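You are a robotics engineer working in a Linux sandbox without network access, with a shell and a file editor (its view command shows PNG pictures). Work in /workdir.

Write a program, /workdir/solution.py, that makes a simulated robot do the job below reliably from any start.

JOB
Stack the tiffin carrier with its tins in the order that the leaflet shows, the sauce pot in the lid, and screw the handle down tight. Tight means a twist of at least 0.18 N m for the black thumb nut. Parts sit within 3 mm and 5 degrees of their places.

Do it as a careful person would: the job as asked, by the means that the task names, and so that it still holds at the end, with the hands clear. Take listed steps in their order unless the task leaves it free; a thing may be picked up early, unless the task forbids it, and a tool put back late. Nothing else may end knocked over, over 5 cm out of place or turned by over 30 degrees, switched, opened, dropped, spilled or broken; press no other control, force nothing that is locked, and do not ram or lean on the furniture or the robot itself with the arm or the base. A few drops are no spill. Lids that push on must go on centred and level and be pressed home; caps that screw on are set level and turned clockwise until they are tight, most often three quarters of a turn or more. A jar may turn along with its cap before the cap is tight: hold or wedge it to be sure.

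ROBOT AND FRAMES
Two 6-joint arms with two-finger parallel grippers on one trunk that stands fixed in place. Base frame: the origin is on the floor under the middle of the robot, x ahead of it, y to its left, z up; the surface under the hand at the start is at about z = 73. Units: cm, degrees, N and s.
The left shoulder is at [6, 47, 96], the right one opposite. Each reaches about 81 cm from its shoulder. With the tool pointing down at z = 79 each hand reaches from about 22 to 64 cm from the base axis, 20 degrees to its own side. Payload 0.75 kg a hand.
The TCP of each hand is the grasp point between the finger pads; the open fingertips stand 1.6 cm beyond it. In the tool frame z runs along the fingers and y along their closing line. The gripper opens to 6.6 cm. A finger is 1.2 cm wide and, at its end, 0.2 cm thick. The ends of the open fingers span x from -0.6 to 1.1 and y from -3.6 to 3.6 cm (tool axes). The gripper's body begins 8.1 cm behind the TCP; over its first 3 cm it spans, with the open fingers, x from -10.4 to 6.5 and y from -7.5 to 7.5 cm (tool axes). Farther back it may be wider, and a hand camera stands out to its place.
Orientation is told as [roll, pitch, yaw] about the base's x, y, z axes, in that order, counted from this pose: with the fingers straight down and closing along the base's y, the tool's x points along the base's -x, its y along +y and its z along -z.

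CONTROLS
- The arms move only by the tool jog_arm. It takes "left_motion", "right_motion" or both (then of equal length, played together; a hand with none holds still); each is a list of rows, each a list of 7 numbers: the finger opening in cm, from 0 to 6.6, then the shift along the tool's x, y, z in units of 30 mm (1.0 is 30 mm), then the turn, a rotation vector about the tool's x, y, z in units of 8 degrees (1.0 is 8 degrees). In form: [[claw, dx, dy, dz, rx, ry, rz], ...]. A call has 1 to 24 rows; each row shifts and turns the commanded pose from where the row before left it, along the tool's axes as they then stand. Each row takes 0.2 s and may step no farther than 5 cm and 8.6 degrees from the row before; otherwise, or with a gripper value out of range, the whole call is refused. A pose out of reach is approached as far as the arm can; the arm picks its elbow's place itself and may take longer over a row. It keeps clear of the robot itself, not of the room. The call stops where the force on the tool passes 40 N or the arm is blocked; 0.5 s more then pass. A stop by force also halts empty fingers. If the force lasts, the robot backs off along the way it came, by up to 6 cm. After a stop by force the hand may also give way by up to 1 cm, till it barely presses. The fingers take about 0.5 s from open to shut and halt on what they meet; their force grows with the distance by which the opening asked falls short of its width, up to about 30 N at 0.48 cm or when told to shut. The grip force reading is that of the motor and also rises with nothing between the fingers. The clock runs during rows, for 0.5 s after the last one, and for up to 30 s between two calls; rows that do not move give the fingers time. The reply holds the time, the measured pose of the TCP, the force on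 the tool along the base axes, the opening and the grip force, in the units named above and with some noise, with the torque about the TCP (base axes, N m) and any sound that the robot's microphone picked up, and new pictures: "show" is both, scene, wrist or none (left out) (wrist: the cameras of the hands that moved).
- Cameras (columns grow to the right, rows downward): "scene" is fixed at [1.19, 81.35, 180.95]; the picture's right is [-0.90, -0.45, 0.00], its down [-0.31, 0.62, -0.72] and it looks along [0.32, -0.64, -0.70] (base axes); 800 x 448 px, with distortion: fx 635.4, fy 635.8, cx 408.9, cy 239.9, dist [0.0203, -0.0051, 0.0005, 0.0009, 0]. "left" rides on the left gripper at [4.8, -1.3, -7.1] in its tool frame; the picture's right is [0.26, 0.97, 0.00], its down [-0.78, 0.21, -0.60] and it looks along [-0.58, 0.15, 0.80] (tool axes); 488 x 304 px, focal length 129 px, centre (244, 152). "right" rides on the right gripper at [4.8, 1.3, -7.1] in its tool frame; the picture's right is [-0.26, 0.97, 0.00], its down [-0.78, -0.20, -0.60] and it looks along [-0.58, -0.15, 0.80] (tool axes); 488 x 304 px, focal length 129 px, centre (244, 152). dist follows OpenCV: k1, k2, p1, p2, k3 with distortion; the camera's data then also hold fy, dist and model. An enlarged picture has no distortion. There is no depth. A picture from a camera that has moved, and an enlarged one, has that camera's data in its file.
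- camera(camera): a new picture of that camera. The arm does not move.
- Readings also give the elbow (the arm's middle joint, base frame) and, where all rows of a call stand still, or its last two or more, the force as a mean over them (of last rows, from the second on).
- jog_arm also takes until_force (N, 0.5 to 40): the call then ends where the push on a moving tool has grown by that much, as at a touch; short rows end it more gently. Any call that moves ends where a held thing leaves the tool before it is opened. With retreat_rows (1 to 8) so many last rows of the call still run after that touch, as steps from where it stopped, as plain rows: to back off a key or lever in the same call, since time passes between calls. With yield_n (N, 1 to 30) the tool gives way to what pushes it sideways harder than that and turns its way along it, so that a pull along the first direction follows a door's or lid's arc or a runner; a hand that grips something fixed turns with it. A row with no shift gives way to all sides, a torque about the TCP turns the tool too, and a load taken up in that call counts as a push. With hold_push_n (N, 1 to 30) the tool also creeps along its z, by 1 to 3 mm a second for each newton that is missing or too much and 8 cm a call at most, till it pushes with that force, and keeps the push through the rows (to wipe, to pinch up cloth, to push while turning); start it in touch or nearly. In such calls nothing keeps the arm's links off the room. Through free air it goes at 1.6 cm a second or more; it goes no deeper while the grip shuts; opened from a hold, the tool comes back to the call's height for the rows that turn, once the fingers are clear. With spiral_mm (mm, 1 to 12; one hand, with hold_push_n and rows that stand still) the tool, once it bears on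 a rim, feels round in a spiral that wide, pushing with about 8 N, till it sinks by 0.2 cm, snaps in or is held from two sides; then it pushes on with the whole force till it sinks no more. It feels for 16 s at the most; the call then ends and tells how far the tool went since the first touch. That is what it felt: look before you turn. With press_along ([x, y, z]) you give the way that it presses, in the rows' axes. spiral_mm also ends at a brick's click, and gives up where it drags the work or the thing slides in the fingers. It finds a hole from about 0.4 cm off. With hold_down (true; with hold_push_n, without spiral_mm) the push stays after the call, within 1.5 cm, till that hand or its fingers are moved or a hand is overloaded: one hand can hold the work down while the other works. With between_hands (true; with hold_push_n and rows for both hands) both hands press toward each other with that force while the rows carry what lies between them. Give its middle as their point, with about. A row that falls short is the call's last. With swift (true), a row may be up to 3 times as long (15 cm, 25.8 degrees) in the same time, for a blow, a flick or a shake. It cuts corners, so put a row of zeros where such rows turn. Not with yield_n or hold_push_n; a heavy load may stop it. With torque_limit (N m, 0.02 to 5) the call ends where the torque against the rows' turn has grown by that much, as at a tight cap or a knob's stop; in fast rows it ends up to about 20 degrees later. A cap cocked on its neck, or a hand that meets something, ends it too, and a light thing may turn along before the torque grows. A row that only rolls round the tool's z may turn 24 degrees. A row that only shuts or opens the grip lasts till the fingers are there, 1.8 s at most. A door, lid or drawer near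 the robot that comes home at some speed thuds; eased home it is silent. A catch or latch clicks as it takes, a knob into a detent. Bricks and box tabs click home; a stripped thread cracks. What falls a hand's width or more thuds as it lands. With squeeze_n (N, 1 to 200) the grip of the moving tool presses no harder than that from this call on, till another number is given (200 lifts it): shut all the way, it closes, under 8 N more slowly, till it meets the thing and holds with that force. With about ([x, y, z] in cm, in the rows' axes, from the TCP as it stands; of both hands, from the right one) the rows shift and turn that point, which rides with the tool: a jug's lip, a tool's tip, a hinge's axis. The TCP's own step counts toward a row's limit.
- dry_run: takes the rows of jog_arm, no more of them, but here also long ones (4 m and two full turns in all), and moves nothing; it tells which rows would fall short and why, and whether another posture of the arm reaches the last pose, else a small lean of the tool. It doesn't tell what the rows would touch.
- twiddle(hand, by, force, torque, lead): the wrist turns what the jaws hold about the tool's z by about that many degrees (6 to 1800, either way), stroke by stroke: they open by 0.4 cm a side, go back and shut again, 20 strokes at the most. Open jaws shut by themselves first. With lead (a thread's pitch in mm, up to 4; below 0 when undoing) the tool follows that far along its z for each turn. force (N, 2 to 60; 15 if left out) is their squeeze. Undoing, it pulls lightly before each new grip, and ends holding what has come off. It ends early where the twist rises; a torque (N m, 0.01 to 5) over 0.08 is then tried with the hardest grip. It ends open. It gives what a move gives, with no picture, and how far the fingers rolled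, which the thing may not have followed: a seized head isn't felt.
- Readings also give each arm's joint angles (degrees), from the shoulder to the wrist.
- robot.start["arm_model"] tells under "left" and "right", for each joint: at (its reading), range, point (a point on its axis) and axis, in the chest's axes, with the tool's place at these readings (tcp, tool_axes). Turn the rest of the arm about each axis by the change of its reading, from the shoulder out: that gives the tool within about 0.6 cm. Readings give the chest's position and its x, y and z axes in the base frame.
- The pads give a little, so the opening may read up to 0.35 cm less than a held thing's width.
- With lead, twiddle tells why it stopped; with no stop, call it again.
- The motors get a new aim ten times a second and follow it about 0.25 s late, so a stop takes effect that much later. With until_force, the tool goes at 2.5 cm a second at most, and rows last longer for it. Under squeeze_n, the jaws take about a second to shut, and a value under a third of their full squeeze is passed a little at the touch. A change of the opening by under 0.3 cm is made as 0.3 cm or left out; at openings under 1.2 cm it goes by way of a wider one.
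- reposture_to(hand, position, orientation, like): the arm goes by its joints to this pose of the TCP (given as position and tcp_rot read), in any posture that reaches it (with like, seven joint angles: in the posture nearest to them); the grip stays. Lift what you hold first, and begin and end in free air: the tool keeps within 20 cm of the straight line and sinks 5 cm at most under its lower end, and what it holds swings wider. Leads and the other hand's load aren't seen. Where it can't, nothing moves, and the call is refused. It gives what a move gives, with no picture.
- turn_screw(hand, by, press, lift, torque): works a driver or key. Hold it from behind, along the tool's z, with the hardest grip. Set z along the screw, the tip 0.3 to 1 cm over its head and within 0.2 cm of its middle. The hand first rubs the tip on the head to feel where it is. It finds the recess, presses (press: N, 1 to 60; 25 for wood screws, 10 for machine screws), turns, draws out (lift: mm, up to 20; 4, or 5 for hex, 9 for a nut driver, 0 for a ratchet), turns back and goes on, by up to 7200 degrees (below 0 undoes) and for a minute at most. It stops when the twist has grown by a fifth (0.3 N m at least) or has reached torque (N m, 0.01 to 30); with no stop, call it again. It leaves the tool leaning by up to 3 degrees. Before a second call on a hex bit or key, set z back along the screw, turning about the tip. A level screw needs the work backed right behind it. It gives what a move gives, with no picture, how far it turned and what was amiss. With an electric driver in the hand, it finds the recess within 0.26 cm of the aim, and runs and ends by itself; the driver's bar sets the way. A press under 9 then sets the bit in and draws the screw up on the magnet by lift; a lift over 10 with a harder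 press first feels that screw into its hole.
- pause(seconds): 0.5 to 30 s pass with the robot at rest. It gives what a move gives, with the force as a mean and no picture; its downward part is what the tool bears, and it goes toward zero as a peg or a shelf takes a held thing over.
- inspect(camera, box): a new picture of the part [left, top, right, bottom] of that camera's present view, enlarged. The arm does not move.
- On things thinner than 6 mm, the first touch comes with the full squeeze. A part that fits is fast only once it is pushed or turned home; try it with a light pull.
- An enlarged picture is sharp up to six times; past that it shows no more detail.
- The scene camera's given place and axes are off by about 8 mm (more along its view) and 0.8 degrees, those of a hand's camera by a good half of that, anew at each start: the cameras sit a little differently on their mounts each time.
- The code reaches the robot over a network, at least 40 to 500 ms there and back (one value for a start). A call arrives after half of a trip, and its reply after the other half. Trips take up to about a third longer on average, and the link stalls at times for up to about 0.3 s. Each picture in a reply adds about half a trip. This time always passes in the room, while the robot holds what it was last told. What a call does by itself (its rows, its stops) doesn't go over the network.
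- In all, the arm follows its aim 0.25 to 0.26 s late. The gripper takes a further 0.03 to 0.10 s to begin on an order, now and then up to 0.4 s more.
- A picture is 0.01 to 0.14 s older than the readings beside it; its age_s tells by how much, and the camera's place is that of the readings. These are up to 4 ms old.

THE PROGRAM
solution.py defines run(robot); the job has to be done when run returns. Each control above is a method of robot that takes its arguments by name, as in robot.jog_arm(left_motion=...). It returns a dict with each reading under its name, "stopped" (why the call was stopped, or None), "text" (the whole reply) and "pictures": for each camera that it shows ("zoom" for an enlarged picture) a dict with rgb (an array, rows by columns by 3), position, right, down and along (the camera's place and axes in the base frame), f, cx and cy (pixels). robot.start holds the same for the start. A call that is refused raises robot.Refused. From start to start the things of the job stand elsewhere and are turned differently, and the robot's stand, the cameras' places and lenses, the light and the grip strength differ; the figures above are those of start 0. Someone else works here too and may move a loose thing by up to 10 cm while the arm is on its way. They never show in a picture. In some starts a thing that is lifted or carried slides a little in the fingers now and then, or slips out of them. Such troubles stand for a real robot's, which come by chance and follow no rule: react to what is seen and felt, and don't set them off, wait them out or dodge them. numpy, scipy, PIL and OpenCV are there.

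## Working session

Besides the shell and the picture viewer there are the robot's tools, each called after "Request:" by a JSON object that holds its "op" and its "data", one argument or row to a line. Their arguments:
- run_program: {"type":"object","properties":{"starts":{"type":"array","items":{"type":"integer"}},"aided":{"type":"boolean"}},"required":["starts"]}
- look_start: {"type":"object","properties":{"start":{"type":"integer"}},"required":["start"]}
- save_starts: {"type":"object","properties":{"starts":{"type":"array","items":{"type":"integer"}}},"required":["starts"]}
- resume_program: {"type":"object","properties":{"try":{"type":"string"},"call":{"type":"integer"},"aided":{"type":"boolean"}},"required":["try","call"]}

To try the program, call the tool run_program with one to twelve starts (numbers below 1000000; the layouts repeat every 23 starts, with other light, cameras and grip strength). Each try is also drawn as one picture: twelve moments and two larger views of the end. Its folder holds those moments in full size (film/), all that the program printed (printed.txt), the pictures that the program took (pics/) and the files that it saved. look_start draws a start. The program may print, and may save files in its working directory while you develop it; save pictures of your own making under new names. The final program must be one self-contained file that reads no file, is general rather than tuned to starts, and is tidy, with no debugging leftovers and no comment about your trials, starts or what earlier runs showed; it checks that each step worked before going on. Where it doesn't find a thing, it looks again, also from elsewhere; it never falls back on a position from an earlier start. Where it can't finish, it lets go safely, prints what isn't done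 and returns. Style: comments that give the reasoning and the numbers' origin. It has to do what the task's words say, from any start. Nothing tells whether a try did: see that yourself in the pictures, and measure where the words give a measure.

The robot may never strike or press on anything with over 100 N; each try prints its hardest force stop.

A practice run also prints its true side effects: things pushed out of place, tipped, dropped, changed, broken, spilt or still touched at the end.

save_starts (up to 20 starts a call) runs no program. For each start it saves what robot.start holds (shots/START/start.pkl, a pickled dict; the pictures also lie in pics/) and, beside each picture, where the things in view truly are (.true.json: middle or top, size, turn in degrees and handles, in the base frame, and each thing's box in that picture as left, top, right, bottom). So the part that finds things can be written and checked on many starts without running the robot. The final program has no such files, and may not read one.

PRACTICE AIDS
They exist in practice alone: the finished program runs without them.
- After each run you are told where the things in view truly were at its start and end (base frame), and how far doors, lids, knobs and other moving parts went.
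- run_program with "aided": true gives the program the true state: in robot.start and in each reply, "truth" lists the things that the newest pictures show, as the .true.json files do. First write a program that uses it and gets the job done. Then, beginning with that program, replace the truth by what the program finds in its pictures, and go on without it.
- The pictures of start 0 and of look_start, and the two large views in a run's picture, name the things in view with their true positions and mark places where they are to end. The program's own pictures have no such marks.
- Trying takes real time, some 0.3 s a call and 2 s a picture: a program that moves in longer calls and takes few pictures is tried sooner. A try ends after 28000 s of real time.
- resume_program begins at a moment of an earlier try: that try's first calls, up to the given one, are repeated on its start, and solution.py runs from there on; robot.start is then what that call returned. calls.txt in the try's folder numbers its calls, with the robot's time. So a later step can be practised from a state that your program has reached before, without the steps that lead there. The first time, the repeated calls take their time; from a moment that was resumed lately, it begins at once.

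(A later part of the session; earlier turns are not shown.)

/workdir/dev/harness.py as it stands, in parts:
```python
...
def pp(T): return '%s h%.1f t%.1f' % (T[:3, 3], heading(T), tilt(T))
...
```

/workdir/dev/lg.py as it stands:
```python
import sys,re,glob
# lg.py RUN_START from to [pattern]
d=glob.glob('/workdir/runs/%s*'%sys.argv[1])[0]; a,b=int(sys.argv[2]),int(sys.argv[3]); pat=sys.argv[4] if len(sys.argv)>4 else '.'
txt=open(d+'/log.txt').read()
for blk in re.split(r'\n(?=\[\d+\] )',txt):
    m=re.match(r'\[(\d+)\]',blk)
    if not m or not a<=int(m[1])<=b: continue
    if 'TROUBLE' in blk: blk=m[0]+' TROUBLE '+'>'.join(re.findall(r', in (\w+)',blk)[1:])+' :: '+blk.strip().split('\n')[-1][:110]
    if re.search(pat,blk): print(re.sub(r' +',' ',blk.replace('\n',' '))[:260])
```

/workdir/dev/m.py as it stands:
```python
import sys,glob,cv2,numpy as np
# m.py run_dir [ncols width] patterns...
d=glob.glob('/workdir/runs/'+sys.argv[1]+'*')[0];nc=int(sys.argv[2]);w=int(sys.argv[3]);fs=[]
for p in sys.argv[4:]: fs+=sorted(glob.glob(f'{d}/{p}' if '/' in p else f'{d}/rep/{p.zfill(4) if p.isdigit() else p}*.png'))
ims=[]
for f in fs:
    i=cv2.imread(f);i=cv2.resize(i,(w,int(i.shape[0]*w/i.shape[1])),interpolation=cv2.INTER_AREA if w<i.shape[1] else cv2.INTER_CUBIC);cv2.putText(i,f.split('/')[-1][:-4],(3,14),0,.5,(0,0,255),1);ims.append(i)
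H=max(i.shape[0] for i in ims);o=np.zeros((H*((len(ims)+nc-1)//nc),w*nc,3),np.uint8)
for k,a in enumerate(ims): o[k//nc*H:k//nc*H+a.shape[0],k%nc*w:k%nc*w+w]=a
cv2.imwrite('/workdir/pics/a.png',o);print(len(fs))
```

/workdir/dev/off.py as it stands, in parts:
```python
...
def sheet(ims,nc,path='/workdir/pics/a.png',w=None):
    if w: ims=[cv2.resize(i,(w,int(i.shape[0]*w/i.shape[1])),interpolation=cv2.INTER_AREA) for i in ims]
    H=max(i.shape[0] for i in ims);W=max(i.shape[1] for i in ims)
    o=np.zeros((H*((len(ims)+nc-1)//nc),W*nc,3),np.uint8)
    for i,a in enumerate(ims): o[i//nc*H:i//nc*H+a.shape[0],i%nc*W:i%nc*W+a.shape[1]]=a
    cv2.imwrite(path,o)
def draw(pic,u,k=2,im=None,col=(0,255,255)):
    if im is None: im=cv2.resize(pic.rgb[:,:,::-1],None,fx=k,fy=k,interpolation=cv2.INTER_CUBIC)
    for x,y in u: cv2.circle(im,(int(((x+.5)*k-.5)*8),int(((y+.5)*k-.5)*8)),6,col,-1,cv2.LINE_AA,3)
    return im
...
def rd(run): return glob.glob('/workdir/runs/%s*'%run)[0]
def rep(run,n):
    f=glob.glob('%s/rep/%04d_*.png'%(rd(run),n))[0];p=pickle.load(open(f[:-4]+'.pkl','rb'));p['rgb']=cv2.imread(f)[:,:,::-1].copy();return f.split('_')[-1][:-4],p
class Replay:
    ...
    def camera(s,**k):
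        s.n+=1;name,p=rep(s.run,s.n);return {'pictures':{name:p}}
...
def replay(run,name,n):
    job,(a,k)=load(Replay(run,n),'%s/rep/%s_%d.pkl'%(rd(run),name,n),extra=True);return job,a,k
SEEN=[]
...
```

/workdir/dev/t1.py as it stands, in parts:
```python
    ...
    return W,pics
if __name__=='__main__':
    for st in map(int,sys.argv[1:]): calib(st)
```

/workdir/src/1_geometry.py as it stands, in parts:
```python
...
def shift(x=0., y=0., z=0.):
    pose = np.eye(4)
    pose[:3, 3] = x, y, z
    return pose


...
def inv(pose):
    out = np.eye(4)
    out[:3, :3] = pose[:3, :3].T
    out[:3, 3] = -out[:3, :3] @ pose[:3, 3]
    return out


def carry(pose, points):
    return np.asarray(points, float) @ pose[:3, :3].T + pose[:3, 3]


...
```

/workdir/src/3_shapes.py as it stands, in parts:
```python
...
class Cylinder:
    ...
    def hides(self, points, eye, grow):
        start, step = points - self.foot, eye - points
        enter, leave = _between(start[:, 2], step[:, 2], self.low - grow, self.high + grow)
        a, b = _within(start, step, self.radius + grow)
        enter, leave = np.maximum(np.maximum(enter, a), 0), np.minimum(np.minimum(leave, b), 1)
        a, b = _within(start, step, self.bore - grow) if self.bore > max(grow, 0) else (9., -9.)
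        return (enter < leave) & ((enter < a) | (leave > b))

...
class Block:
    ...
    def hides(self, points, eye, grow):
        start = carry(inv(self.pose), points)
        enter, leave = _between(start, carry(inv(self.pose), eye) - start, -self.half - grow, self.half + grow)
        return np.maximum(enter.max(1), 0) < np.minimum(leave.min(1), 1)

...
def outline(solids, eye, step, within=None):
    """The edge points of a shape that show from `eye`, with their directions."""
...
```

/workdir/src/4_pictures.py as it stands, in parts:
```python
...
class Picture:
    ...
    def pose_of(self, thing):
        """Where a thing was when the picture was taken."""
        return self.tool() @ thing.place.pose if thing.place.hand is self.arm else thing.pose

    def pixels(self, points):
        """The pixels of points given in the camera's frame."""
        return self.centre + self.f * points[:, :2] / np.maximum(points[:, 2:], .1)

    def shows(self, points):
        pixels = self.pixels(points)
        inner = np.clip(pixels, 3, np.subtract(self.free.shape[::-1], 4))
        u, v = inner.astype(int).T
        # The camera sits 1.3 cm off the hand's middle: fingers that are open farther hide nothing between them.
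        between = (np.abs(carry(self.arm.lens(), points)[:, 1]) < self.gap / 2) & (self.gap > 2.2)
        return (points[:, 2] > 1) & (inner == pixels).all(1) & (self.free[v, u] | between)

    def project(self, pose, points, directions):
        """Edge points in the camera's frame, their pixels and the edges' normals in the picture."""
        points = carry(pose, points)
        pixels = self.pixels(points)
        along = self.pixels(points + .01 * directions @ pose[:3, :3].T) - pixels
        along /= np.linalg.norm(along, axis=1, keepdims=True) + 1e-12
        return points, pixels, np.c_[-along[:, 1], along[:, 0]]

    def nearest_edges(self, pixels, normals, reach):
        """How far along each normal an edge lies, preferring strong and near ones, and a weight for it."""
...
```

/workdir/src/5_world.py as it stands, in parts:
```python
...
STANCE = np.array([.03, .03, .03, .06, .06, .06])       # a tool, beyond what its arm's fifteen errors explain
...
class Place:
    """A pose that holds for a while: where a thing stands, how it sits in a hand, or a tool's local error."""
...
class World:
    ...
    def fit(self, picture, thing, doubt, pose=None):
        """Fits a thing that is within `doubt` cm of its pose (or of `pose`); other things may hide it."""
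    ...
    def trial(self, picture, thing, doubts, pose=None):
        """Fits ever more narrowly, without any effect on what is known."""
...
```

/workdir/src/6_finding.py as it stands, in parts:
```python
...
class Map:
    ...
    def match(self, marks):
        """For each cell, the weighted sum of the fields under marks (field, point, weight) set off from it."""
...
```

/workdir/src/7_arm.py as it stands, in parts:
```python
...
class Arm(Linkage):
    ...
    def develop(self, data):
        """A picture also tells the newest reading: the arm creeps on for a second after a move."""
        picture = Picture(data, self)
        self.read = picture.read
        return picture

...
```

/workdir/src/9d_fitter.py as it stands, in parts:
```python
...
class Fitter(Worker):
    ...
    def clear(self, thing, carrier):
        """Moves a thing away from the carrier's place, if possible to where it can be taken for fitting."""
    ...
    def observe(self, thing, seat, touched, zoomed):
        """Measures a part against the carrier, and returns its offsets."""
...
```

```bash
cd /workdir && python dev/lg.py 036_start52 422 500; python dev/lg.py 036_start52 100 190 "released|seated"
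```

```text
[422] zooms [0.68 0.95 0.77 0.93 0.73 0.87] [ 42.1 -14.69 73.81] h121.6 t0.0 [ -0.3 -0.94 -118.59 -0.29 1.01 -118.76] 0.66
[422] released [-0.3 -0.94 -0.39 -0.29 1.01 -0.56] 0.66
[422] SAVED installed red tin
[425] confirm white tin 0.92 moved 0.06 [ 47.66 -29.82 73.81] h70.5 t0.1
[428] confirm white tin 0.98 moved 0.04 [ 47.65 -29.82 73.81] h70.5 t0.1
[431] at white tin [-0.07 0.09 -0.07 -0.04 0.17 0.22] [ 6.6 1.3 -3.3]
[432] shut 0.29 0.26 [-0.02 0.17 -0.13 0.12 0.01 0.22]
[434] track white tin 0.94 0.92 1 [-0.06 0.16 0.02 0.05 0.57 0.49]
[437] confirm frame 0.78 moved 0.47 [ 42.08 -14.61 73.79] h121.9 t0.1
[442] track white tin 0.54 0.44 22 [ 0.19 0.04 0.87 -0.75 3. -1.35]
[442] whole [0.87 0.58] [ 42.16 -14.74 73.79] h121.7 t0.0 [ 0.34 7.19 7.71 0.61 -1.76 6.64]
[447] track white tin 0.6 0.53 21 [ 0.54 -0.03 -0.31 -1.8 -2.57 -4.6 ]
[447] whole [0.71 0.57] [ 42.07 -14.83 73.79] h121.8 t0.0 [ 0.31 8.34 3.9 1.28 -7.12 10.78]
[448] zooms [0.77 0.85 0.61 0.85 0.52 0.44] [ 42.1 -14.7 73.79] h121.5 t0.0 [ 0.64 8.32 3.45 1.79 -9.21 9.31] 2.26
[455] trimmed 0.05 [-0.49 -0. 2.74 -0.08 -0.05 13.68]
[456] plunged [-0.35 -0.5 -8.6 0.01 -0.34 1.8 ]
[461] track white tin 0.55 0.52 22 [ 0.06 0.24 0.16 4.02 1.76 -1.2 ]
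[461] whole [0.77 0.54] [ 42.17 -14.83 73.72] h121.3 t0.7 [ 0.43 1.68 -9.92 0.56 0.07 -3.95]
[462] zooms [0.65 0.92 0.57 0.41 0.53] [ 42.15 -14.68 73.78] h121.1 t0.4 [ 0.36 0.3 -11.59 0.45 -1.02 -6.51] 2.93
[469] track white tin 0.55 0.41 22 [ 0.06 -0.25 -0.47 -5.61 -0.84 -0.23]
[469] whole [0.6 0.55] [ 42.11 -14.77 73.78] h121.3 t0.2 [ -0.81 2.24 -78.66 -0.72 0.64 -73.79]
[471] seated [-0.74 1.19 0.83 -0.74 0.61 0.05] [-1.6 0. 3.5]
[477] whole [0.68 0.56] [ 42.03 -14.79 73.8 ] h121.3 t0.0 [ 0.49 2.29 -83.78 0.61 6.54 -79.65]
[478] zooms [0.92 0.74 0.54 0.52 0.33 0.41] [ 42.04 -14.75 73.8 ] h121.2 t0.0 [ 0.64 2.26 -84.3 0.72 5.82 -80.95] 2.26
[478] released [ 0.64 2.26 -2.1 0.72 5.82 1.25] 2.26
[481] at white tin [ 0.08 -0.02 -0.02 0.16 0.04 -0.13] [0.5 0.5 2. ]
[482] shut 0.29 0.26 [ 0.07 -0.02 0.09 -0.13 0.33 -0.12]
[486] track white tin 0.53 0.47 22 [-0.04 0.08 0.21 1.36 1.08 0.17]
[486] whole [0.7 0.55] [ 42.07 -14.76 73.77] h120.8 t0.1 [ 0.5 2.11 -83.26 0.54 4.98 -81.22]
[488] seated [ 0.39 0.07 0.34 0.39 -0.13 0.48] [-4.5 -4.6 2.8]
[494] whole [0.66 0.55] [ 42.07 -14.73 73.79] h120.5 t0.0 [ 0.89 0.86 -83.28 0.91 -0.13 -81.58]
[495] zooms [0.96 0.62 0.52 0.7 0.34 0.31] [ 42.05 -14.72 73.78] h120.6 t0.1 [ 1.02 1.16 -82.79 1.02 0.62 -82.74] 0.25
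[495] released [ 1.02 1.16 -0.59 1.02 0.62 -0.54] 0.25
[495] SAVED installed white tin
[495] relocate yellow tin right [28.11 1.37 73.8 ] h75.0 t0.0 0.0
[500] confirm yellow tin 0.74 moved 0.13 [27.14 6.26 73.81] h88.5 t0.1
[137] seated [ 0.61 0.3 -0.57 0.61 -0.16 -1.03] [0. 1.1 5.8]
[144] released [ 0.63 0.42 -0.66 0.65 -1.72 -1.9 ] 0.72
[153] seated [-1.26 -0.51 1.62 -1.23 -0.29 -1.63] [-6.5 -4.1 2.2]
[160] released [-0.13 0.13 1.3 0.02 -2.39 -4.82] 2.39
[171] seated [-0.99 0.9 0.35 -0.99 0.15 1.08] [ 5.2 6. -3.3]
[178] released [-2.16 -0.18 1.96 -1.83 0.6 -7.82] 3.73
```

```bash
cd /workdir && python dev/m.py 036_start52 3 520 434 440 441 442 447 448 && ls runs/036_start52/rep | sed -n '1,3p'; python dev/lg.py 036_start48 180 215; python dev/lg.py 036_start48 598 625
```

```text
6
0008_left.pkl
0008_left.png
0010_left.pkl
[180] track red tin 0.77 0.72 18 [ 0.01 -0.09 0.12 -0.03 0.25 0.29]
[180] whole [0.89 0.73] [ 43.33 -12.16 73.78] h122.2 t0.2 [-0.49 -1.31 4.9 -0.48 -1.73 3.61]
[186] track red tin 0.81 0.73 19 [ 0.02 0.02 -0.02 0.14 -0.49 -0.19]
[186] whole [0.97 0.8 ] [ 43.29 -12.16 73.78] h122.3 t0.1 [-1.33 -0.23 7.28 -1.33 -0.06 6.96]
[187] zooms [0.91 0.4 0.7 0.72 0.87] [ 43.23 -12.4 73.78] h121.9 t0.2 [-1.16 -2.54 8.83 -1.14 -0.89 7.36] 1.41
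[193] trimmed 0.04 [ 0.11 0. 9.15 0.11 -0.34 8.2 ]
[194] plunged [ 0.16 -0.11 3.63 0.16 -0.43 2.68]
[199] TROUBLE install>thread>g>observe>track :: <run_path>.Lost: the red tin is not where it was
[208] track red tin 0.88 0.87 1 [ 0.03 0.05 0. 0.72 0.04 -0.4 ]
[211] put red tin [ 0. -0.08 -0.09 -0.16 0.07 0.03] [2.9 6.1 5.4]
[215] confirm red tin 0.85 moved 0.57 [31.16 -2.51 73.8 ] h13.2 t0.1
[598] zooms [0.65 0.82 0.96 0.94] [ 43.21 -12.07 73.79] h123.4 t0.1 [ 0.17 -0.53 -9.99] 0.8
[598] released [ 0.17 -0.53 2.01] 0.8
[598] SAVED installed pot
[601] confirm handle 0.96 moved 0.22 [ 55.3 -44.06 73.95] h171.1 t0.5
[603] confirm handle 0.88 moved 0.05 [ 55.3 -44.07 73.92] h171.0 t0.2
[605] at handle [-0.05 -0.05 0.02 0.06 -0.21 -0.13] [-6.4 0.3 1.4]
[606] shut 1.71 1.64 [-0.15 -0.02 0.01 -0.13 -0.07 -0.24]
[608] track handle 0.97 0.85 3 [-0.06 0.03 2.79 -0.12 0.7 -0.46]
[609] TROUBLE install>approach>travel>follow>send :: <run_path>.Stopped: the right arm stopped: stopped in row 1 (right hand): the held thing left the tool; the co
[619] found handle 1.39 [ 54.81 -44.07 72.99] h170.2 t8.9 [0.9]
[621] confirm handle 0.97 moved 0.37 [ 55.07 -44.03 73.94] h170.9 t0.6
[624] confirm handle 0.98 moved 0.07 [ 55.1 -44.06 73.88] h170.8 t0.3
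```

View /workdir/pics/a.png

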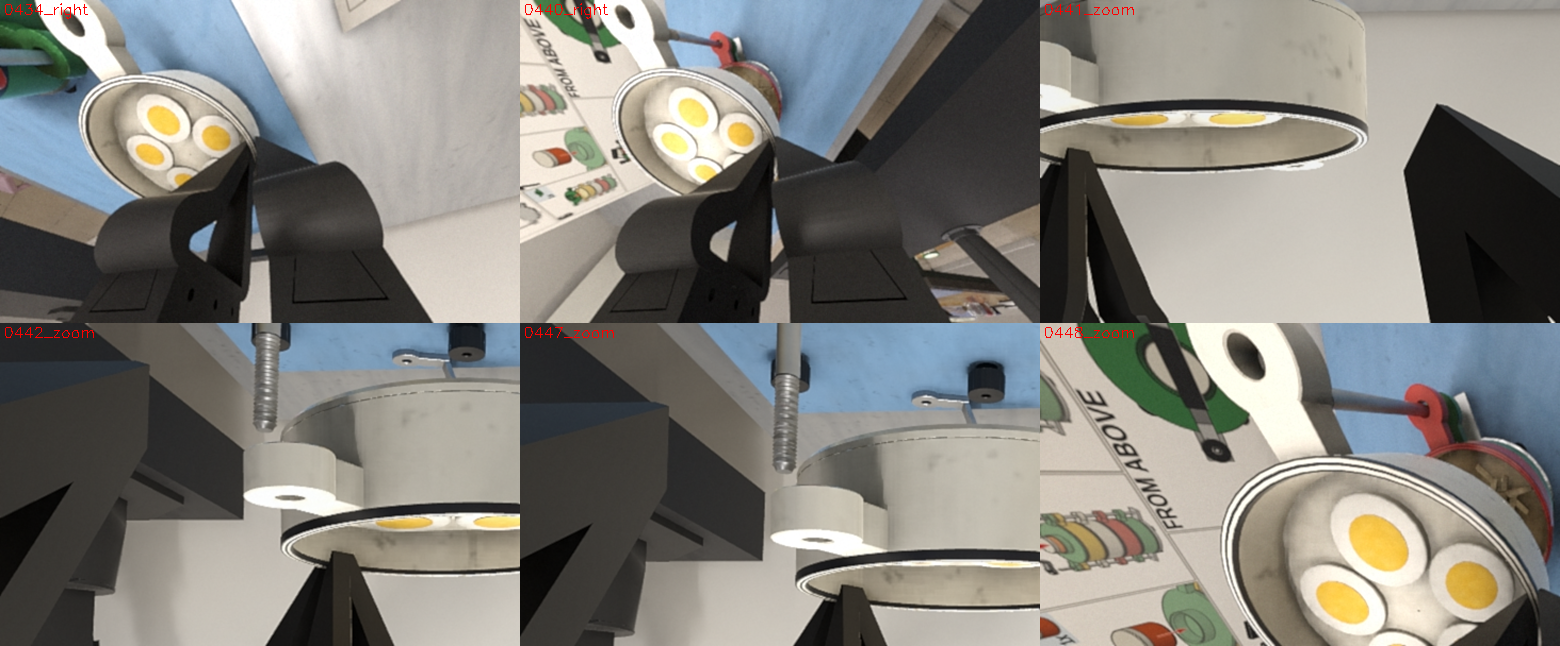

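```bash
cd /workdir && cat > dev/st.py <<'EOF'
import sys,re,glob,collections,numpy as np
D=collections.defaultdict(list)
for d in sorted(glob.glob('/workdir/runs/%s_*'%sys.argv[1])):
    for l in open(d+'/log.txt'):
        m=re.match(r'\[(\d+)\] (track|confirm failed|confirm) ([a-z]+ ?[a-z]*)( \d)? ([\d.]+|None)',l)
        if m and int(m[1])<1400: D[(m[2].split()[0],m[3].strip())].append((float(m[5]) if m[5]!='None' else 0,d[-2:]+':'+m[1]))
for k in sorted(D):
    v=sorted(D[k]);print(k,len(v),'median',v[len(v)//2][0],'low',' '.join('%.2f@%s'%x for x in v[:9]))
EOF
python dev/st.py 036; python dev/lg.py 036_start53 20 100
```

```text
('confirm', 'frame') 103 median 0.79 low 0.55@52:60 0.58@46:736 0.60@49:1354 0.61@47:78 0.61@49:1380 0.62@49:721 0.62@49:926 0.63@49:1383 0.63@49:780
('confirm', 'green tin') 32 median 0.78 low 0.52@53:68 0.60@49:265 0.63@53:60 0.64@49:90 0.66@53:70 0.73@53:79 0.75@53:95 0.76@47:83 0.76@52:200
('confirm', 'handle') 16 median 0.96 low 0.88@48:603 0.90@52:786 0.93@52:784 0.94@46:522 0.95@49:711 0.95@53:563 0.96@46:520 0.96@48:601 0.96@49:709
('confirm', 'lid') 44 median 0.83 low 0.71@46:369 0.76@47:472 0.77@48:458 0.77@52:659 0.77@57:458 0.78@46:367 0.78@49:580 0.79@49:566 0.80@48:461
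('confirm', 'nut') 43 median 0.92 low 0.60@53:783 0.78@53:794 0.81@53:780 0.81@59:568 0.83@48:672 0.83@59:565 0.85@52:835 0.86@46:569 0.86@47:41
('confirm', 'pot') 50 median 0.92 low 0.60@53:483 0.68@47:574 0.69@57:540 0.70@53:480 0.71@48:522 0.73@49:661 0.75@57:548 0.76@57:515 0.78@47:559
('confirm', 'red tin') 46 median 0.89 low 0.76@49:372 0.77@46:126 0.77@48:219 0.77@52:290 0.78@46:129 0.78@48:159 0.80@57:121 0.81@46:150 0.81@49:347
('confirm', 'white tin') 23 median 0.97 low 0.83@46:232 0.85@46:248 0.92@52:425 0.92@59:253 0.94@47:240 0.95@46:234 0.95@49:435 0.96@46:250 0.96@48:274
('confirm', 'yellow tin') 35 median 0.89 low 0.18@48:329 0.72@53:324 0.74@49:487 0.74@49:508 0.74@52:500 0.75@52:520 0.79@52:503 0.82@46:306 0.83@47:369
('track', 'frame') 16 median 0.94 low 0.84@48:49 0.84@52:50 0.86@47:68 0.88@48:51 0.88@52:52 0.90@53:49 0.91@49:79 0.93@47:70 0.94@46:53
('track', 'green tin') 77 median 0.88 low 0.62@59:77 0.63@57:68 0.64@59:82 0.67@59:101 0.71@53:136 0.74@47:114 0.77@52:222 0.77@53:142 0.78@53:114
('track', 'handle') 32 median 0.95 low 0.83@49:718 0.89@52:792 0.90@57:657 0.91@49:727 0.91@52:819 0.92@57:617 0.93@48:658 0.93@57:632 0.93@59:524
('track', 'lid') 53 median 0.83 low 0.56@47:524 0.66@47:519 0.71@47:495 0.71@53:431 0.73@47:490 0.73@47:511 0.73@48:480 0.74@47:544 0.76@48:486
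('track', 'nut') 62 median 0.93 low 0.83@52:1034 0.83@57:889 0.84@49:930 0.86@49:951 0.88@47:50 0.88@49:934 0.88@52:1014 0.88@52:992 0.89@46:742
('track', 'pot') 45 median 0.89 low 0.76@52:772 0.78@48:533 0.78@59:483 0.80@48:529 0.82@48:557 0.83@46:467 0.83@59:487 0.84@49:651 0.84@49:686
('track', 'red tin') 68 median 0.89 low 0.64@47:228 0.69@48:245 0.71@47:218 0.71@48:240 0.72@52:336 0.75@47:201 0.77@48:180 0.78@48:252 0.79@53:229
('track', 'white tin') 58 median 0.94 low 0.53@52:486 0.54@52:442 0.55@52:461 0.55@52:469 0.60@52:447 0.70@47:277 0.78@48:311 0.81@47:334 0.82@57:273
('track', 'yellow tin') 55 median 0.89 low 0.54@57:406 0.65@48:378 0.73@52:564 0.74@48:406 0.77@47:399 0.77@47:413 0.79@52:545 0.81@48:423 0.82@47:419
[36] found green tin 1.49 [ 28.96 -32.73 73.77] h23.2 t0.1 [0.85 0.8 0.85 0.87 0.88]
[36] found red tin 1.31 [42.56 10. 73.83] h146.3 t0.1 [0.87 0.91 0.98 0.94 0.86 0.86 0.88 0.92 0.85]
[36] found white tin 1.57 [ 48.83 -31.57 73.81] h90.3 t0.1 [0.84 0.95 0.88 0.91 0.95 0.89 0.88 0.93]
[36] found yellow tin 1.64 [ 25.99 -12.61 73.8 ] h84.6 t0.1 [0.85 0.8 0.84 0.92 0.92 0.88]
[36] found lid 1.65 [40.48 33.52 73.46] h176.2 t6.5 [0.91 0.96 0.85 1. 0.85 0.9 0.76 0.89]
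[36] found frame 1.29 [ 42.72 -11.09 73.83] h90.2 t0.1 [0.89 0.95 1. 1. 0.92 1. 0.93 0.92]
[36] found pot 1.54 [33.51 23.55 73.84] h-0.8 t0.0 [0.97 0.96 0.92 1. 1. 0.95]
[36] found handle 1.13 [ 48.6 -51.76 73.81] h166.6 t0.0 [0.96 0.94 0.88 0.81 0.88 0.78]
[36] found nut 1 1.72 [ 40.26 -45.32 73.34] h-0.0 t12.5 [0.88 0.79 0.77 0.62]
[36] found nut 2 1.66 [ 36.15 -52.14 74.13] h0.6 t10.3 [0.73 0.5 ]
[39] leaflet ('green', 'red', 'white', 'yellow') 0.86 ('red', 'white', 'yellow', 'green') 0.6
[39] work place [ 42.24 -14.6 73.8 ] h121.8 t0.0 0.0
[41] confirm frame 0.84 moved 0.1 [ 42.73 -11.09 73.83] h90.2 t0.1
[43] confirm frame 0.89 moved 0.08 [ 42.73 -11.1 73.84] h90.2 t0.1
[45] at frame [ 0.06 -0.11 0. -0. -0.29 -0.36] [0.5 0.9 3.1]
[46] shut 0.55 0.6 [-0. 0.03 0.08 -0.11 -0.39 -0.07]
[49] track frame 0.9 0.85 2 [-0.03 -0. -0.22 4.54 -0.59 0.84]
[51] track frame 0.94 0.91 1 [ 0.03 -0. 0.02 2.7 0.22 -0.44]
[54] put frame [-0.35 0.23 -0.32 -0.41 0.47 0.49] [5.9 0.9 8.9]
[58] confirm frame 0.88 moved 0.34 [ 42.62 -14.75 73.81] h122.1 t0.1
[58] relocate green tin right [ 32.8 -29.16 73.8 ] h30.0 t0.0 0.0
[60] confirm failed green tin 0.63
[60] found green tin 1.4 [ 28.82 -33.12 73.79] h21.1 t0.1 [0.61]
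[60] TROUBLE install>fetch>relocate>g>pick>confirm :: <run_path>.Lost: the green tin is not where it was
[66] found green tin 1.31 [ 28.68 -32.33 72.76] h21.8 t10.7 [0.9]
[68] confirm failed green tin 0.52
[68] found green tin 1.25 [ 28.84 -32.98 73.78] h22.2 t0.1 [0.75]
[68] relocate green tin right [ 32.83 -31.17 73.8 ] h15.0 t0.0 0.0
[70] confirm failed green tin 0.66
[70] found green tin 1.35 [ 28.75 -33.23 73.54] h23.7 t4.4 [0.68]
[70] TROUBLE install>fetch>relocate>g>pick>confirm :: <run_path>.Lost: the green tin is not where it was
[77] found green tin 1.35 [ 28.91 -32.86 73.8 ] h22.6 t0.0 [0.82]
[77] relocate green tin right [ 32.84 -31.17 73.8 ] h15.0 t0.0 0.0
[79] confirm green tin 0.73 moved 0.25 [ 28.88 -32.81 73.8 ] h23.1 t0.1
[82] confirm green tin 0.82 moved 0.29 [ 28.89 -32.78 73.81] h23.2 t0.1
[84] at green tin [ 0.06 0.07 0.04 0.3 -0.15 -0.07] [-1. -2.3 10.3]
[85] shut 0.23 0.26 [ 0.02 0.07 0.04 0.28 -0.01 0.23]
[87] track green tin 0.92 0.9 1 [ 0.07 -0.05 -0.11 -0.44 -0.86 -1.36]
[89] track green tin 0.92 0.91 1 [ 0. -0.03 -0.01 -0.34 0.48 0.01]
[91] put green tin [-0.03 -0.13 -0.11 0.04 0.08 -0. ] [-1.3 -1.6 4.8]
[95] confirm green tin 0.75 moved 0.23 [ 32.91 -30.99 73.81] h14.4 t0.1
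[97] confirm green tin 0.82 moved 0.45 [ 32.87 -31.19 73.79] h13.6 t0.1
[99] confirm green tin 0.89 moved 0.21 [ 32.87 -31.2 73.78] h13.6 t0.2
```

```bash
cd /workdir && ls runs/036_start53/rep | grep -v "^0" | head -30 | tr '\n' ' '; cat > dev/t16.py <<'EOF'
exec(open('/workdir/dev/off.py').read())
def view(run,name,n,pic,arm,thing,k=3):
    job,a,kw=replay(run,name,n);arm=getattr(job,arm);t=job.part[thing];W=job.world
    arm.gap=6.6;arm.stance=Place(shift(),STANCE)
    p=arm.develop(rep(run,pic)[1])
    ims=[]
    for d in ((1.,.4),(1.,.4,.2)):
        f=W.trial(p,t,d);print(run,pic,f.match,pp(p.camera()@f.found),pp(t.pose))
    pts=carry(f.found,f.points);_,px,nm=p.project(f.found,*outline(t.solids,inv(f.found)[:3,3],.25,lambda x:p.shows(carry(f.found,x))))
    off,w=p.nearest_edges(px,nm,2);ok=(np.abs(off)<.8)&(w>0)
    im=draw(p,px[ok],k,None,(0,255,255));im=draw(p,px[~ok],k,im,(0,0,255))
    c=(px.mean(0)*k).astype(int);x=np.clip(c[0]-300,0,488*k-600);y=np.clip(c[1]-230,0,304*k-460)
    return im[y:y+460,x:x+600]
if __name__=='__main__':
    sheet([view('036_start53','pick',58,60,'right','green tin'),view('036_start53','pick',66,68,'right','green tin'),view('036_start49','pick',87,90,'right','green tin')],3)
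EOF
python dev/t16.py
```

```text
1000_right.pkl 1000_right.png 1001_zoom.pkl 1001_zoom.png 1002_zoom.pkl 1002_zoom.png 1013_left.pkl 1013_left.png 1014_right.pkl 1014_right.png 1015_zoom.pkl 1015_zoom.png 1016_zoom.pkl 1016_zoom.png 1026_left.pkl 1026_left.png 1027_right.pkl 1027_right.png 1028_zoom.pkl 1028_zoom.png 1029_zoom.pkl 1029_zoom.png 1037_left.pkl 1037_left.png 1038_right.pkl 1038_right.png 1039_zoom.pkl 1039_zoom.png 1040_zoom.pkl 1040_zoom.png 036_start53 60 0.6503067484662577 [ 28.81 -33.33  73.11] h20.8 t4.2 [ 28.97 -32.75  73.75] h23.3 t0.1
036_start53 60 0.6226415094339622 [ 28.81 -33.33  73.11] h20.8 t4.3 [ 28.97 -32.75  73.75] h23.3 t0.1
036_start53 68 0.5161290322580645 [ 29.1  -32.19  72.61] h26.0 t12.6 [ 28.68 -32.33  72.76] h21.8 t10.7
036_start53 68 0.4909090909090909 [ 29.1  -32.18  72.6 ] h26.2 t12.5 [ 28.68 -32.33  72.76] h21.8 t10.7
036_start49 90 0.6436170212765957 [ 42.07 -42.75  73.63] h96.1 t1.9 [ 42.11 -42.66  73.8 ] h96.5 t0.0
036_start49 90 0.6581632653061225 [ 42.07 -42.75  73.62] h96.1 t1.9 [ 42.11 -42.66  73.8 ] h96.5 t0.0
```

View /workdir/pics/a.png

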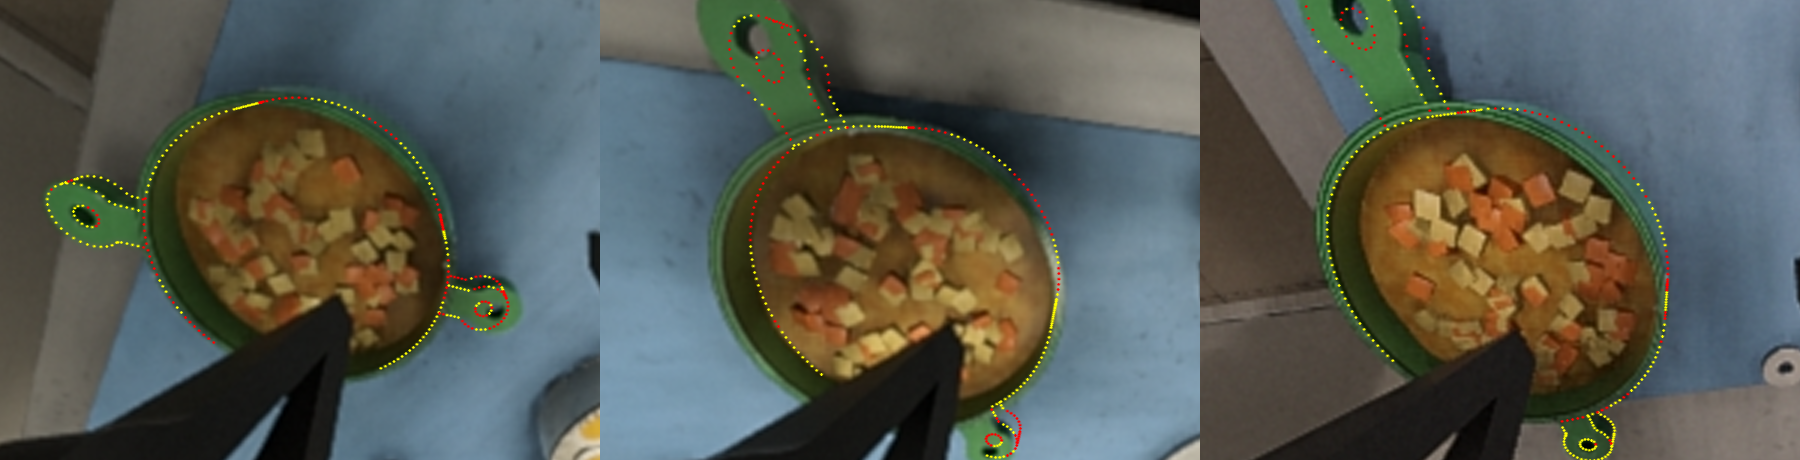

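```bash
cd /workdir && python dev/lg.py 036_start59 66 105 | cut -c1-200; python dev/lg.py 036_start57 60 76| cut -c1-200;  python dev/lg.py 036_start57 385 436| cut -c1-200; python dev/lg.py 036_start47 480 556 | cut -c1-200
```

```text
[67] track green tin 0.96 0.94 5 [-0.08 0.03 -0.03 0.15 1.09 2. ]
[72] confirm frame 0.89 moved 0.17 [ 47.25 -16.55 73.81] h116.3 t0.0
[77] track green tin 0.62 0.53 22 [-0.14 0.06 0.49 0.11 2.41 2.82]
[77] whole [0.93 0.63] [ 47.19 -16.61 73.8 ] h116.3 t0.0 [-0.08 -3.01 13.45 0.27 5.8 8.47]
[82] track green tin 0.64 0.71 22 [ 0.1 -0.06 0.07 -1.14 -0.62 -0.83]
[82] whole [0.82 0.64] [ 47.22 -16.55 73.8 ] h116.5 t0.0 [ 0.45 1.9 3.93 0.5 -0.78 6.41]
[83] zooms [0.38 0.87 0.73 0.74 0.58] [ 47.61 -16.63 73.81] h114.6 t0.1 [-0.31 -0.2 4.43 -0.29 -1.79 5.66] 0.75
[95] trimmed 0.23 [ 1.24 -1.86 4.98 1.24 -0.91 5.19]
[96] plunged [ 1.17 -1.79 -0.68 1.17 -1.47 -0.98]
[101] track green tin 0.67 0.31 22 [-0.56 -0.14 0.15 8.45 3.25 5.41]
[101] whole [0.91 0.69] [ 47.43 -16.44 73.85] h116.3 t0.7 [ 0.73 -7.79 1.16 1.47 6.64 -2.01]
[102] zooms [1. 0.98 0.96 0.79 0.58 0.68] [ 47.41 -16.34 73.91] h116.5 t1.0 [ 0.56 -7.75 -0.23 1.28 6.47 -3.4 ] 9.05
[61] confirm green tin 0.8 moved 0.12 [ 26.81 -22.73 73.76] h77.2 t0.0
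[63] confirm green tin 0.84 moved 0.12 [ 26.82 -22.73 73.76] h77.2 t0.1
[65] at green tin [-0.08 -0.05 -0. 0.07 -0.1 -0.2 ] [2.3 1.1 2.9]
[66] shut 0.27 0.26 [-0.11 -0.01 0.03 0.35 0.23 -0.41]
[68] track green tin 0.63 0.59 22 [ 0.28 0.17 0.13 -1.26 0.89 -0.22]
[73] confirm frame 0.86 moved 0.29 [ 42.33 -14.67 73.82] h121.6 t0.1
[385] track yellow tin 0.93 0.82 7 [-0.2 0. 0.06 -0.59 -0.12 2.81]
[385] whole [0.92 0.91] [ 42.51 -14.63 73.8 ] h121.8 t0.1 [-0.44 -5.51 15.61 -0.18 3.27 15.08]
[390] track yellow tin 0.89 0.81 1 [-0.02 -0.03 -0.05 -0.89 0.09 0.19]
[390] whole [0.94 0.91] [ 42.46 -14.62 73.8 ] h122.0 t0.1 [ 1.49 -0.06 7.92 1.5 1.36 8.2 ]
[391] zooms [1. 0.86 0.84 0.75 0.79 0.86] [ 42.45 -14.52 73.8 ] h122.5 t0.1 [ 1.1 -0.06 7.53 1.1 0.98 7.4 ] 0.22
[393] trimmed 0.03 [ 0. -0.11 6.98 0. -0.27 7.41]
[394] plunged [-0.02 -1.03 -5.25 -0.02 -1.17 -5.4 ]
[399] track yellow tin 0.92 0.83 1 [-0.01 0.01 -0.03 -0.1 0.6 0.14]
[399] whole [0.83 0.91] [ 42.32 -14.63 73.78] h121.8 t0.6 [ -0.3 -1.04 -10.77 -0.3 -0.87 -11.24]
[400] zooms [0.89 0.82 0.78 0.71 0.87 0.85] [ 42.35 -14.49 73.84] h121.8 t0.5 [ -0.14 -0.83 -12.47 -0.14 -0.49 -12.7 ] 1.64
[406] track yellow tin 0.54 0.34 22 [-0.11 0.18 -0.14 -0.51 -0.06 1.08]
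[406] whole [0.49 0.53] [ 42.33 -14.62 73.8 ] h121.5 t0.9 [ -0.29 -1.77 -34.08 -0.28 0.24 -33.87]
[408] seated [0.4 0.72 7.16 0.4 0.83 7.12] [ -8. -10. 27.2]
[409] TROUBLE install>bed>lower>grip>send :: <run_path>.Stopped: the right arm stopped: stopped in row 1 (right hand): the force on the tool passed its lim
[417] whole [0.89 0.52] [ 42.41 -14.57 73.8 ] h121.9 t0.1 [ 0.24 0.85 -39.71 0.5 -1.45 -48.18]
[418] zooms [0.77 0.85 0.66 0.76 0.88 0.35] [ 42.48 -14.59 73.8 ] h121.5 t0.1 [ 0.21 0.04 -42.93 0.24 -1.05 -45.52] 1.23
[418] released [ 0.21 0.04 3.27 0.24 -1.05 0.68] 1.23
[422] at yellow tin [-0.03 0.06 -0.04 -0.01 0.03 0.03] [1.3 0.7 2.1]
[423] shut 0.31 0.26 [-0.07 0.01 0.04 -0.1 0.22 -0.87]
[427] track yellow tin 0.89 0.84 8 [-0.03 0.04 0.22 -0.16 -0.62 0.84]
[427] whole [0.9 0.9] [ 42.36 -14.63 73.76] h121.4 t0.8 [ 0.16 -1.72 -45.21 0.16 -1.28 -45.85]
[429] seated [ 0.08 -0.73 0.66 0.08 -1.75 0.48] [-6.7 -7.2 5.1]
[435] whole [0.93 0.87] [ 42.55 -14.49 73.79] h121.3 t0.1 [ 0.03 -1.41 -45.93 0.04 -0.32 -46.3 ]
[436] zooms [0.89 0.92 0.67 0.7 0.88 0.85] [ 42.58 -14.5 73.79] h121.4 t0.1 [ -0.2 -1.42 -46.12 -0.18 0.7 -44.92] 0.58
[436] released [-0.2 -1.42 0.08 -0.18 0.7 1.28] 0.58
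[436] SAVED installed yellow tin
[436] relocate lid left [28.86 0.9 73.8 ] h-105.0 t0.0 0.0
[480] track lid 0.79 0.77 10 [-0.04 0.1 -0.02 0.34 0.43 0.18]
[485] confirm frame 0.82 moved 0.15 [ 43.83 -14.03 73.8 ] h123.1 t0.1
[490] track lid 0.73 0.73 14 [-0.02 -0. 0.01 -0.14 -0.16 -0.21]
[490] whole [0.84 0.7 ] [ 43.77 -14.02 73.8 ] h122.9 t0.0 [-2.52 4.13 15.88 -2.48 1.2 14.81]
[495] track lid 0.71 0.59 11 [ 0. 0.02 -0.01 0.09 0.26 0.1 ]
[495] whole [0.89 0.69] [ 43.76 -14.08 73.8 ] h123.2 t0.1 [ 0.72 -0.94 8.85 0.73 0.12 8.97]
[497] zooms [0.86 0.75 0.53 0.85 0.71 0.69 0.72 0.7 ] [ 43.81 -14.06 73.79] h123.7 t0.1 [ 1.17 -2.04 9.25 1.2 0.76 10.59] 0.64
[505] trimmed 0.03 [-0.25 0.24 9.54 -0.22 0.25 12.46]
[506] plunged [ 0.29 -0.6 1.13 0.31 0.09 3.85]
[511] track lid 0.73 0.64 18 [ 0.03 0. -0. 2.62 7.09 -3.02]
[511] whole [0.84 0.75] [ 43.86 -14.16 73.8 ] h122.8 t0.4 [ -0.9 2.78 -11.09 -0.4 -5.17 -1.97]
[513] zooms [0.52 0.64 0.35 0.71 0.76 0.76 0.72] [ 43.84 -14.17 73.75] h122.9 t0.2 [ 0. 2.01 -10.93 0.57 -5.05 -0.09] 8.73
[519] track lid 0.66 0.67 14 [ 0.05 -0.01 -0.03 0.15 -10.24 1.38]
[519] whole [0.78 0.67] [ 43.78 -14.01 73.8 ] h123.5 t0.0 [-1.3 -4.79 15.56 -1.18 1.15 14.8 ]
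[524] track lid 0.56 0.44 11 [ 0.01 0. 0.04 -0.21 -0.69 4.71]
[524] whole [0.73 0.53] [ 43.81 -13.95 73.8 ] h123.9 t0.1 [ 0.38 -5.45 7.25 0.89 6.38 3.92]
[526] zooms [0.81 0.82 0.71 0.71 0.42 0.46] [ 43.64 -14.05 73.79] h124.3 t0.1 [ 1.69 -4.14 8.01 1.85 2.73 6.92] 0.51
[538] trimmed 0.06 [0.61 0.14 7.19 0.61 0.05 7.84]
[539] plunged [ 0.07 0.12 -1.49 0.08 1.19 -0.3 ]
[544] track lid 0.74 0.66 12 [ 0. 0.01 -0.13 0.15 -4.54 -2.85]
[544] whole [0.79 0.74] [ 43.76 -14.09 73.79] h123.4 t0.2 [ -0.61 1.5 -14.37 -0.58 -1.25 -13.21]
[546] zooms [0.63 0.67 0.54 0.76 0.75 0.82 0.67] [ 43.77 -14.05 73.77] h123.5 t0.3 [ -0.18 1.21 -14.47 -0.16 -0.16 -12.23] 3.78
[548] seated [-0.04 -0.77 -0.21 -0.04 -0.52 0.3 ] [0.8 1.4 4.2]
[554] whole [0.75 0.78] [ 43.84 -13.89 73.81] h123.7 t0.1 [ -0.58 0.26 -32.64 -0.56 0.36 -35.01]
[556] zooms [0.71 0.69 0.44 0.6 0.65 0.65 0.78 0.76] [ 43.88 -13.91 73.8 ] h123.8 t0.1 [ -0.15 0.23 -32.1 -0.14 1.11 -32.85] 0.3
[556] released [-0.15 0.23 -0.4 -0.14 1.11 -1.15] 0.3
[556] SAVED installed lid
[556] relocate pot left [33.65 5.33 73.8 ] h0.0 t0.0 0.0
```

```bash
cd /workdir && cat > dev/t17.py <<'EOF'
exec(open('/workdir/dev/off.py').read())
def marks(W,p,t,k,im=None):
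    P=inv(p.camera())@p.pose_of(t);f=W.fit(p,t,.01)
    if im is None: im=draw(p,[],k)
    if not f: return im
    eye=inv(P)[:3,3];pts,dirs=outline(t.solids,eye,max(.05,3*np.linalg.norm(P[:3,3])/p.f/k*1.5),lambda x:p.shows(carry(P,x)))
    for o in W.things:
        if o not in(t,W.board):
            for s in o.solids: kp=~s.hides(carry(inv(o.pose)@t.pose,pts),carry(inv(o.pose),p.camera()[:3,3]),0.);pts,dirs=pts[kp],dirs[kp]
    _,px,nm=p.project(P,pts,dirs);off,w=p.nearest_edges(px,nm,2);ok=(np.abs(off)<.8)&(w>0)
    im=draw(p,px[ok],k,im,(0,255,255));return draw(p,px[~ok],k,im,(0,0,255))
def crop(p,im,t,k,w=640,h=480):
    c=(p.pixels(carry(inv(p.camera())@p.pose_of(t),[[0,0,2]]))[0]*k).astype(int);x=np.clip(c[0]-w//2,0,im.shape[1]-w);y=np.clip(c[1]-h//2,0,im.shape[0]-h);return im[y:y+h,x:x+w]
def obs(run,n):
    SEEN.clear();job,a,kw=replay(run,'observe',n)
    try: job.observe(*a,**kw)
    except Exception as e: print('EXC',repr(e))
    return job,a[0],list(SEEN)
if __name__=='__main__':
    ims=[]
    for spec in sys.argv[1:]:
        s,n=spec.split(':');run='036_start'+s if '_' not in s else s
        n=max(int(f.split('_')[-1][:-4]) for f in glob.glob(rd(run)+'/rep/observe_*') if int(f.split('_')[-1][:-4])<int(n))
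        job,t,ps=obs(run,n)
        for p,k in zip(ps[:3],(4,3,1.6)):
            im=marks(job.world,p,t,k)
            if k!=3: im=marks(job.world,p,job.frame,k,im)
            ims.append(crop(p,im,t,k))
    sheet(ims,3)
EOF
python dev/t17.py 57:406 59:77 47:524
```

```text
[] track yellow tin 0.54 0.34 22 [-0.11  0.18 -0.14 -0.51 -0.06  1.08]
[] whole [0.49 0.53] [ 42.33 -14.62  73.8 ] h121.5 t0.9 [ -0.29  -1.77 -34.08  -0.28   0.24 -33.87]
[] track green tin 0.62 0.53 22 [-0.14  0.06  0.49  0.11  2.41  2.82]
[] whole [0.93 0.63] [ 47.19 -16.61  73.8 ] h116.3 t0.0 [-0.08 -3.01 13.45  0.27  5.8   8.47]
[] track lid 0.56 0.44 11 [ 0.01  0.    0.04 -0.21 -0.69  4.71]
[] whole [0.73 0.53] [ 43.81 -13.95  73.8 ] h123.9 t0.1 [ 0.38 -5.45  7.25  0.89  6.38  3.92]
[] zooms [0.81 0.82 0.71 0.71 0.42 0.46] [ 43.64 -14.05  73.79] h124.3 t0.1 [ 1.69 -4.14  8.01  1.85  2.73  6.92] 0.51
```

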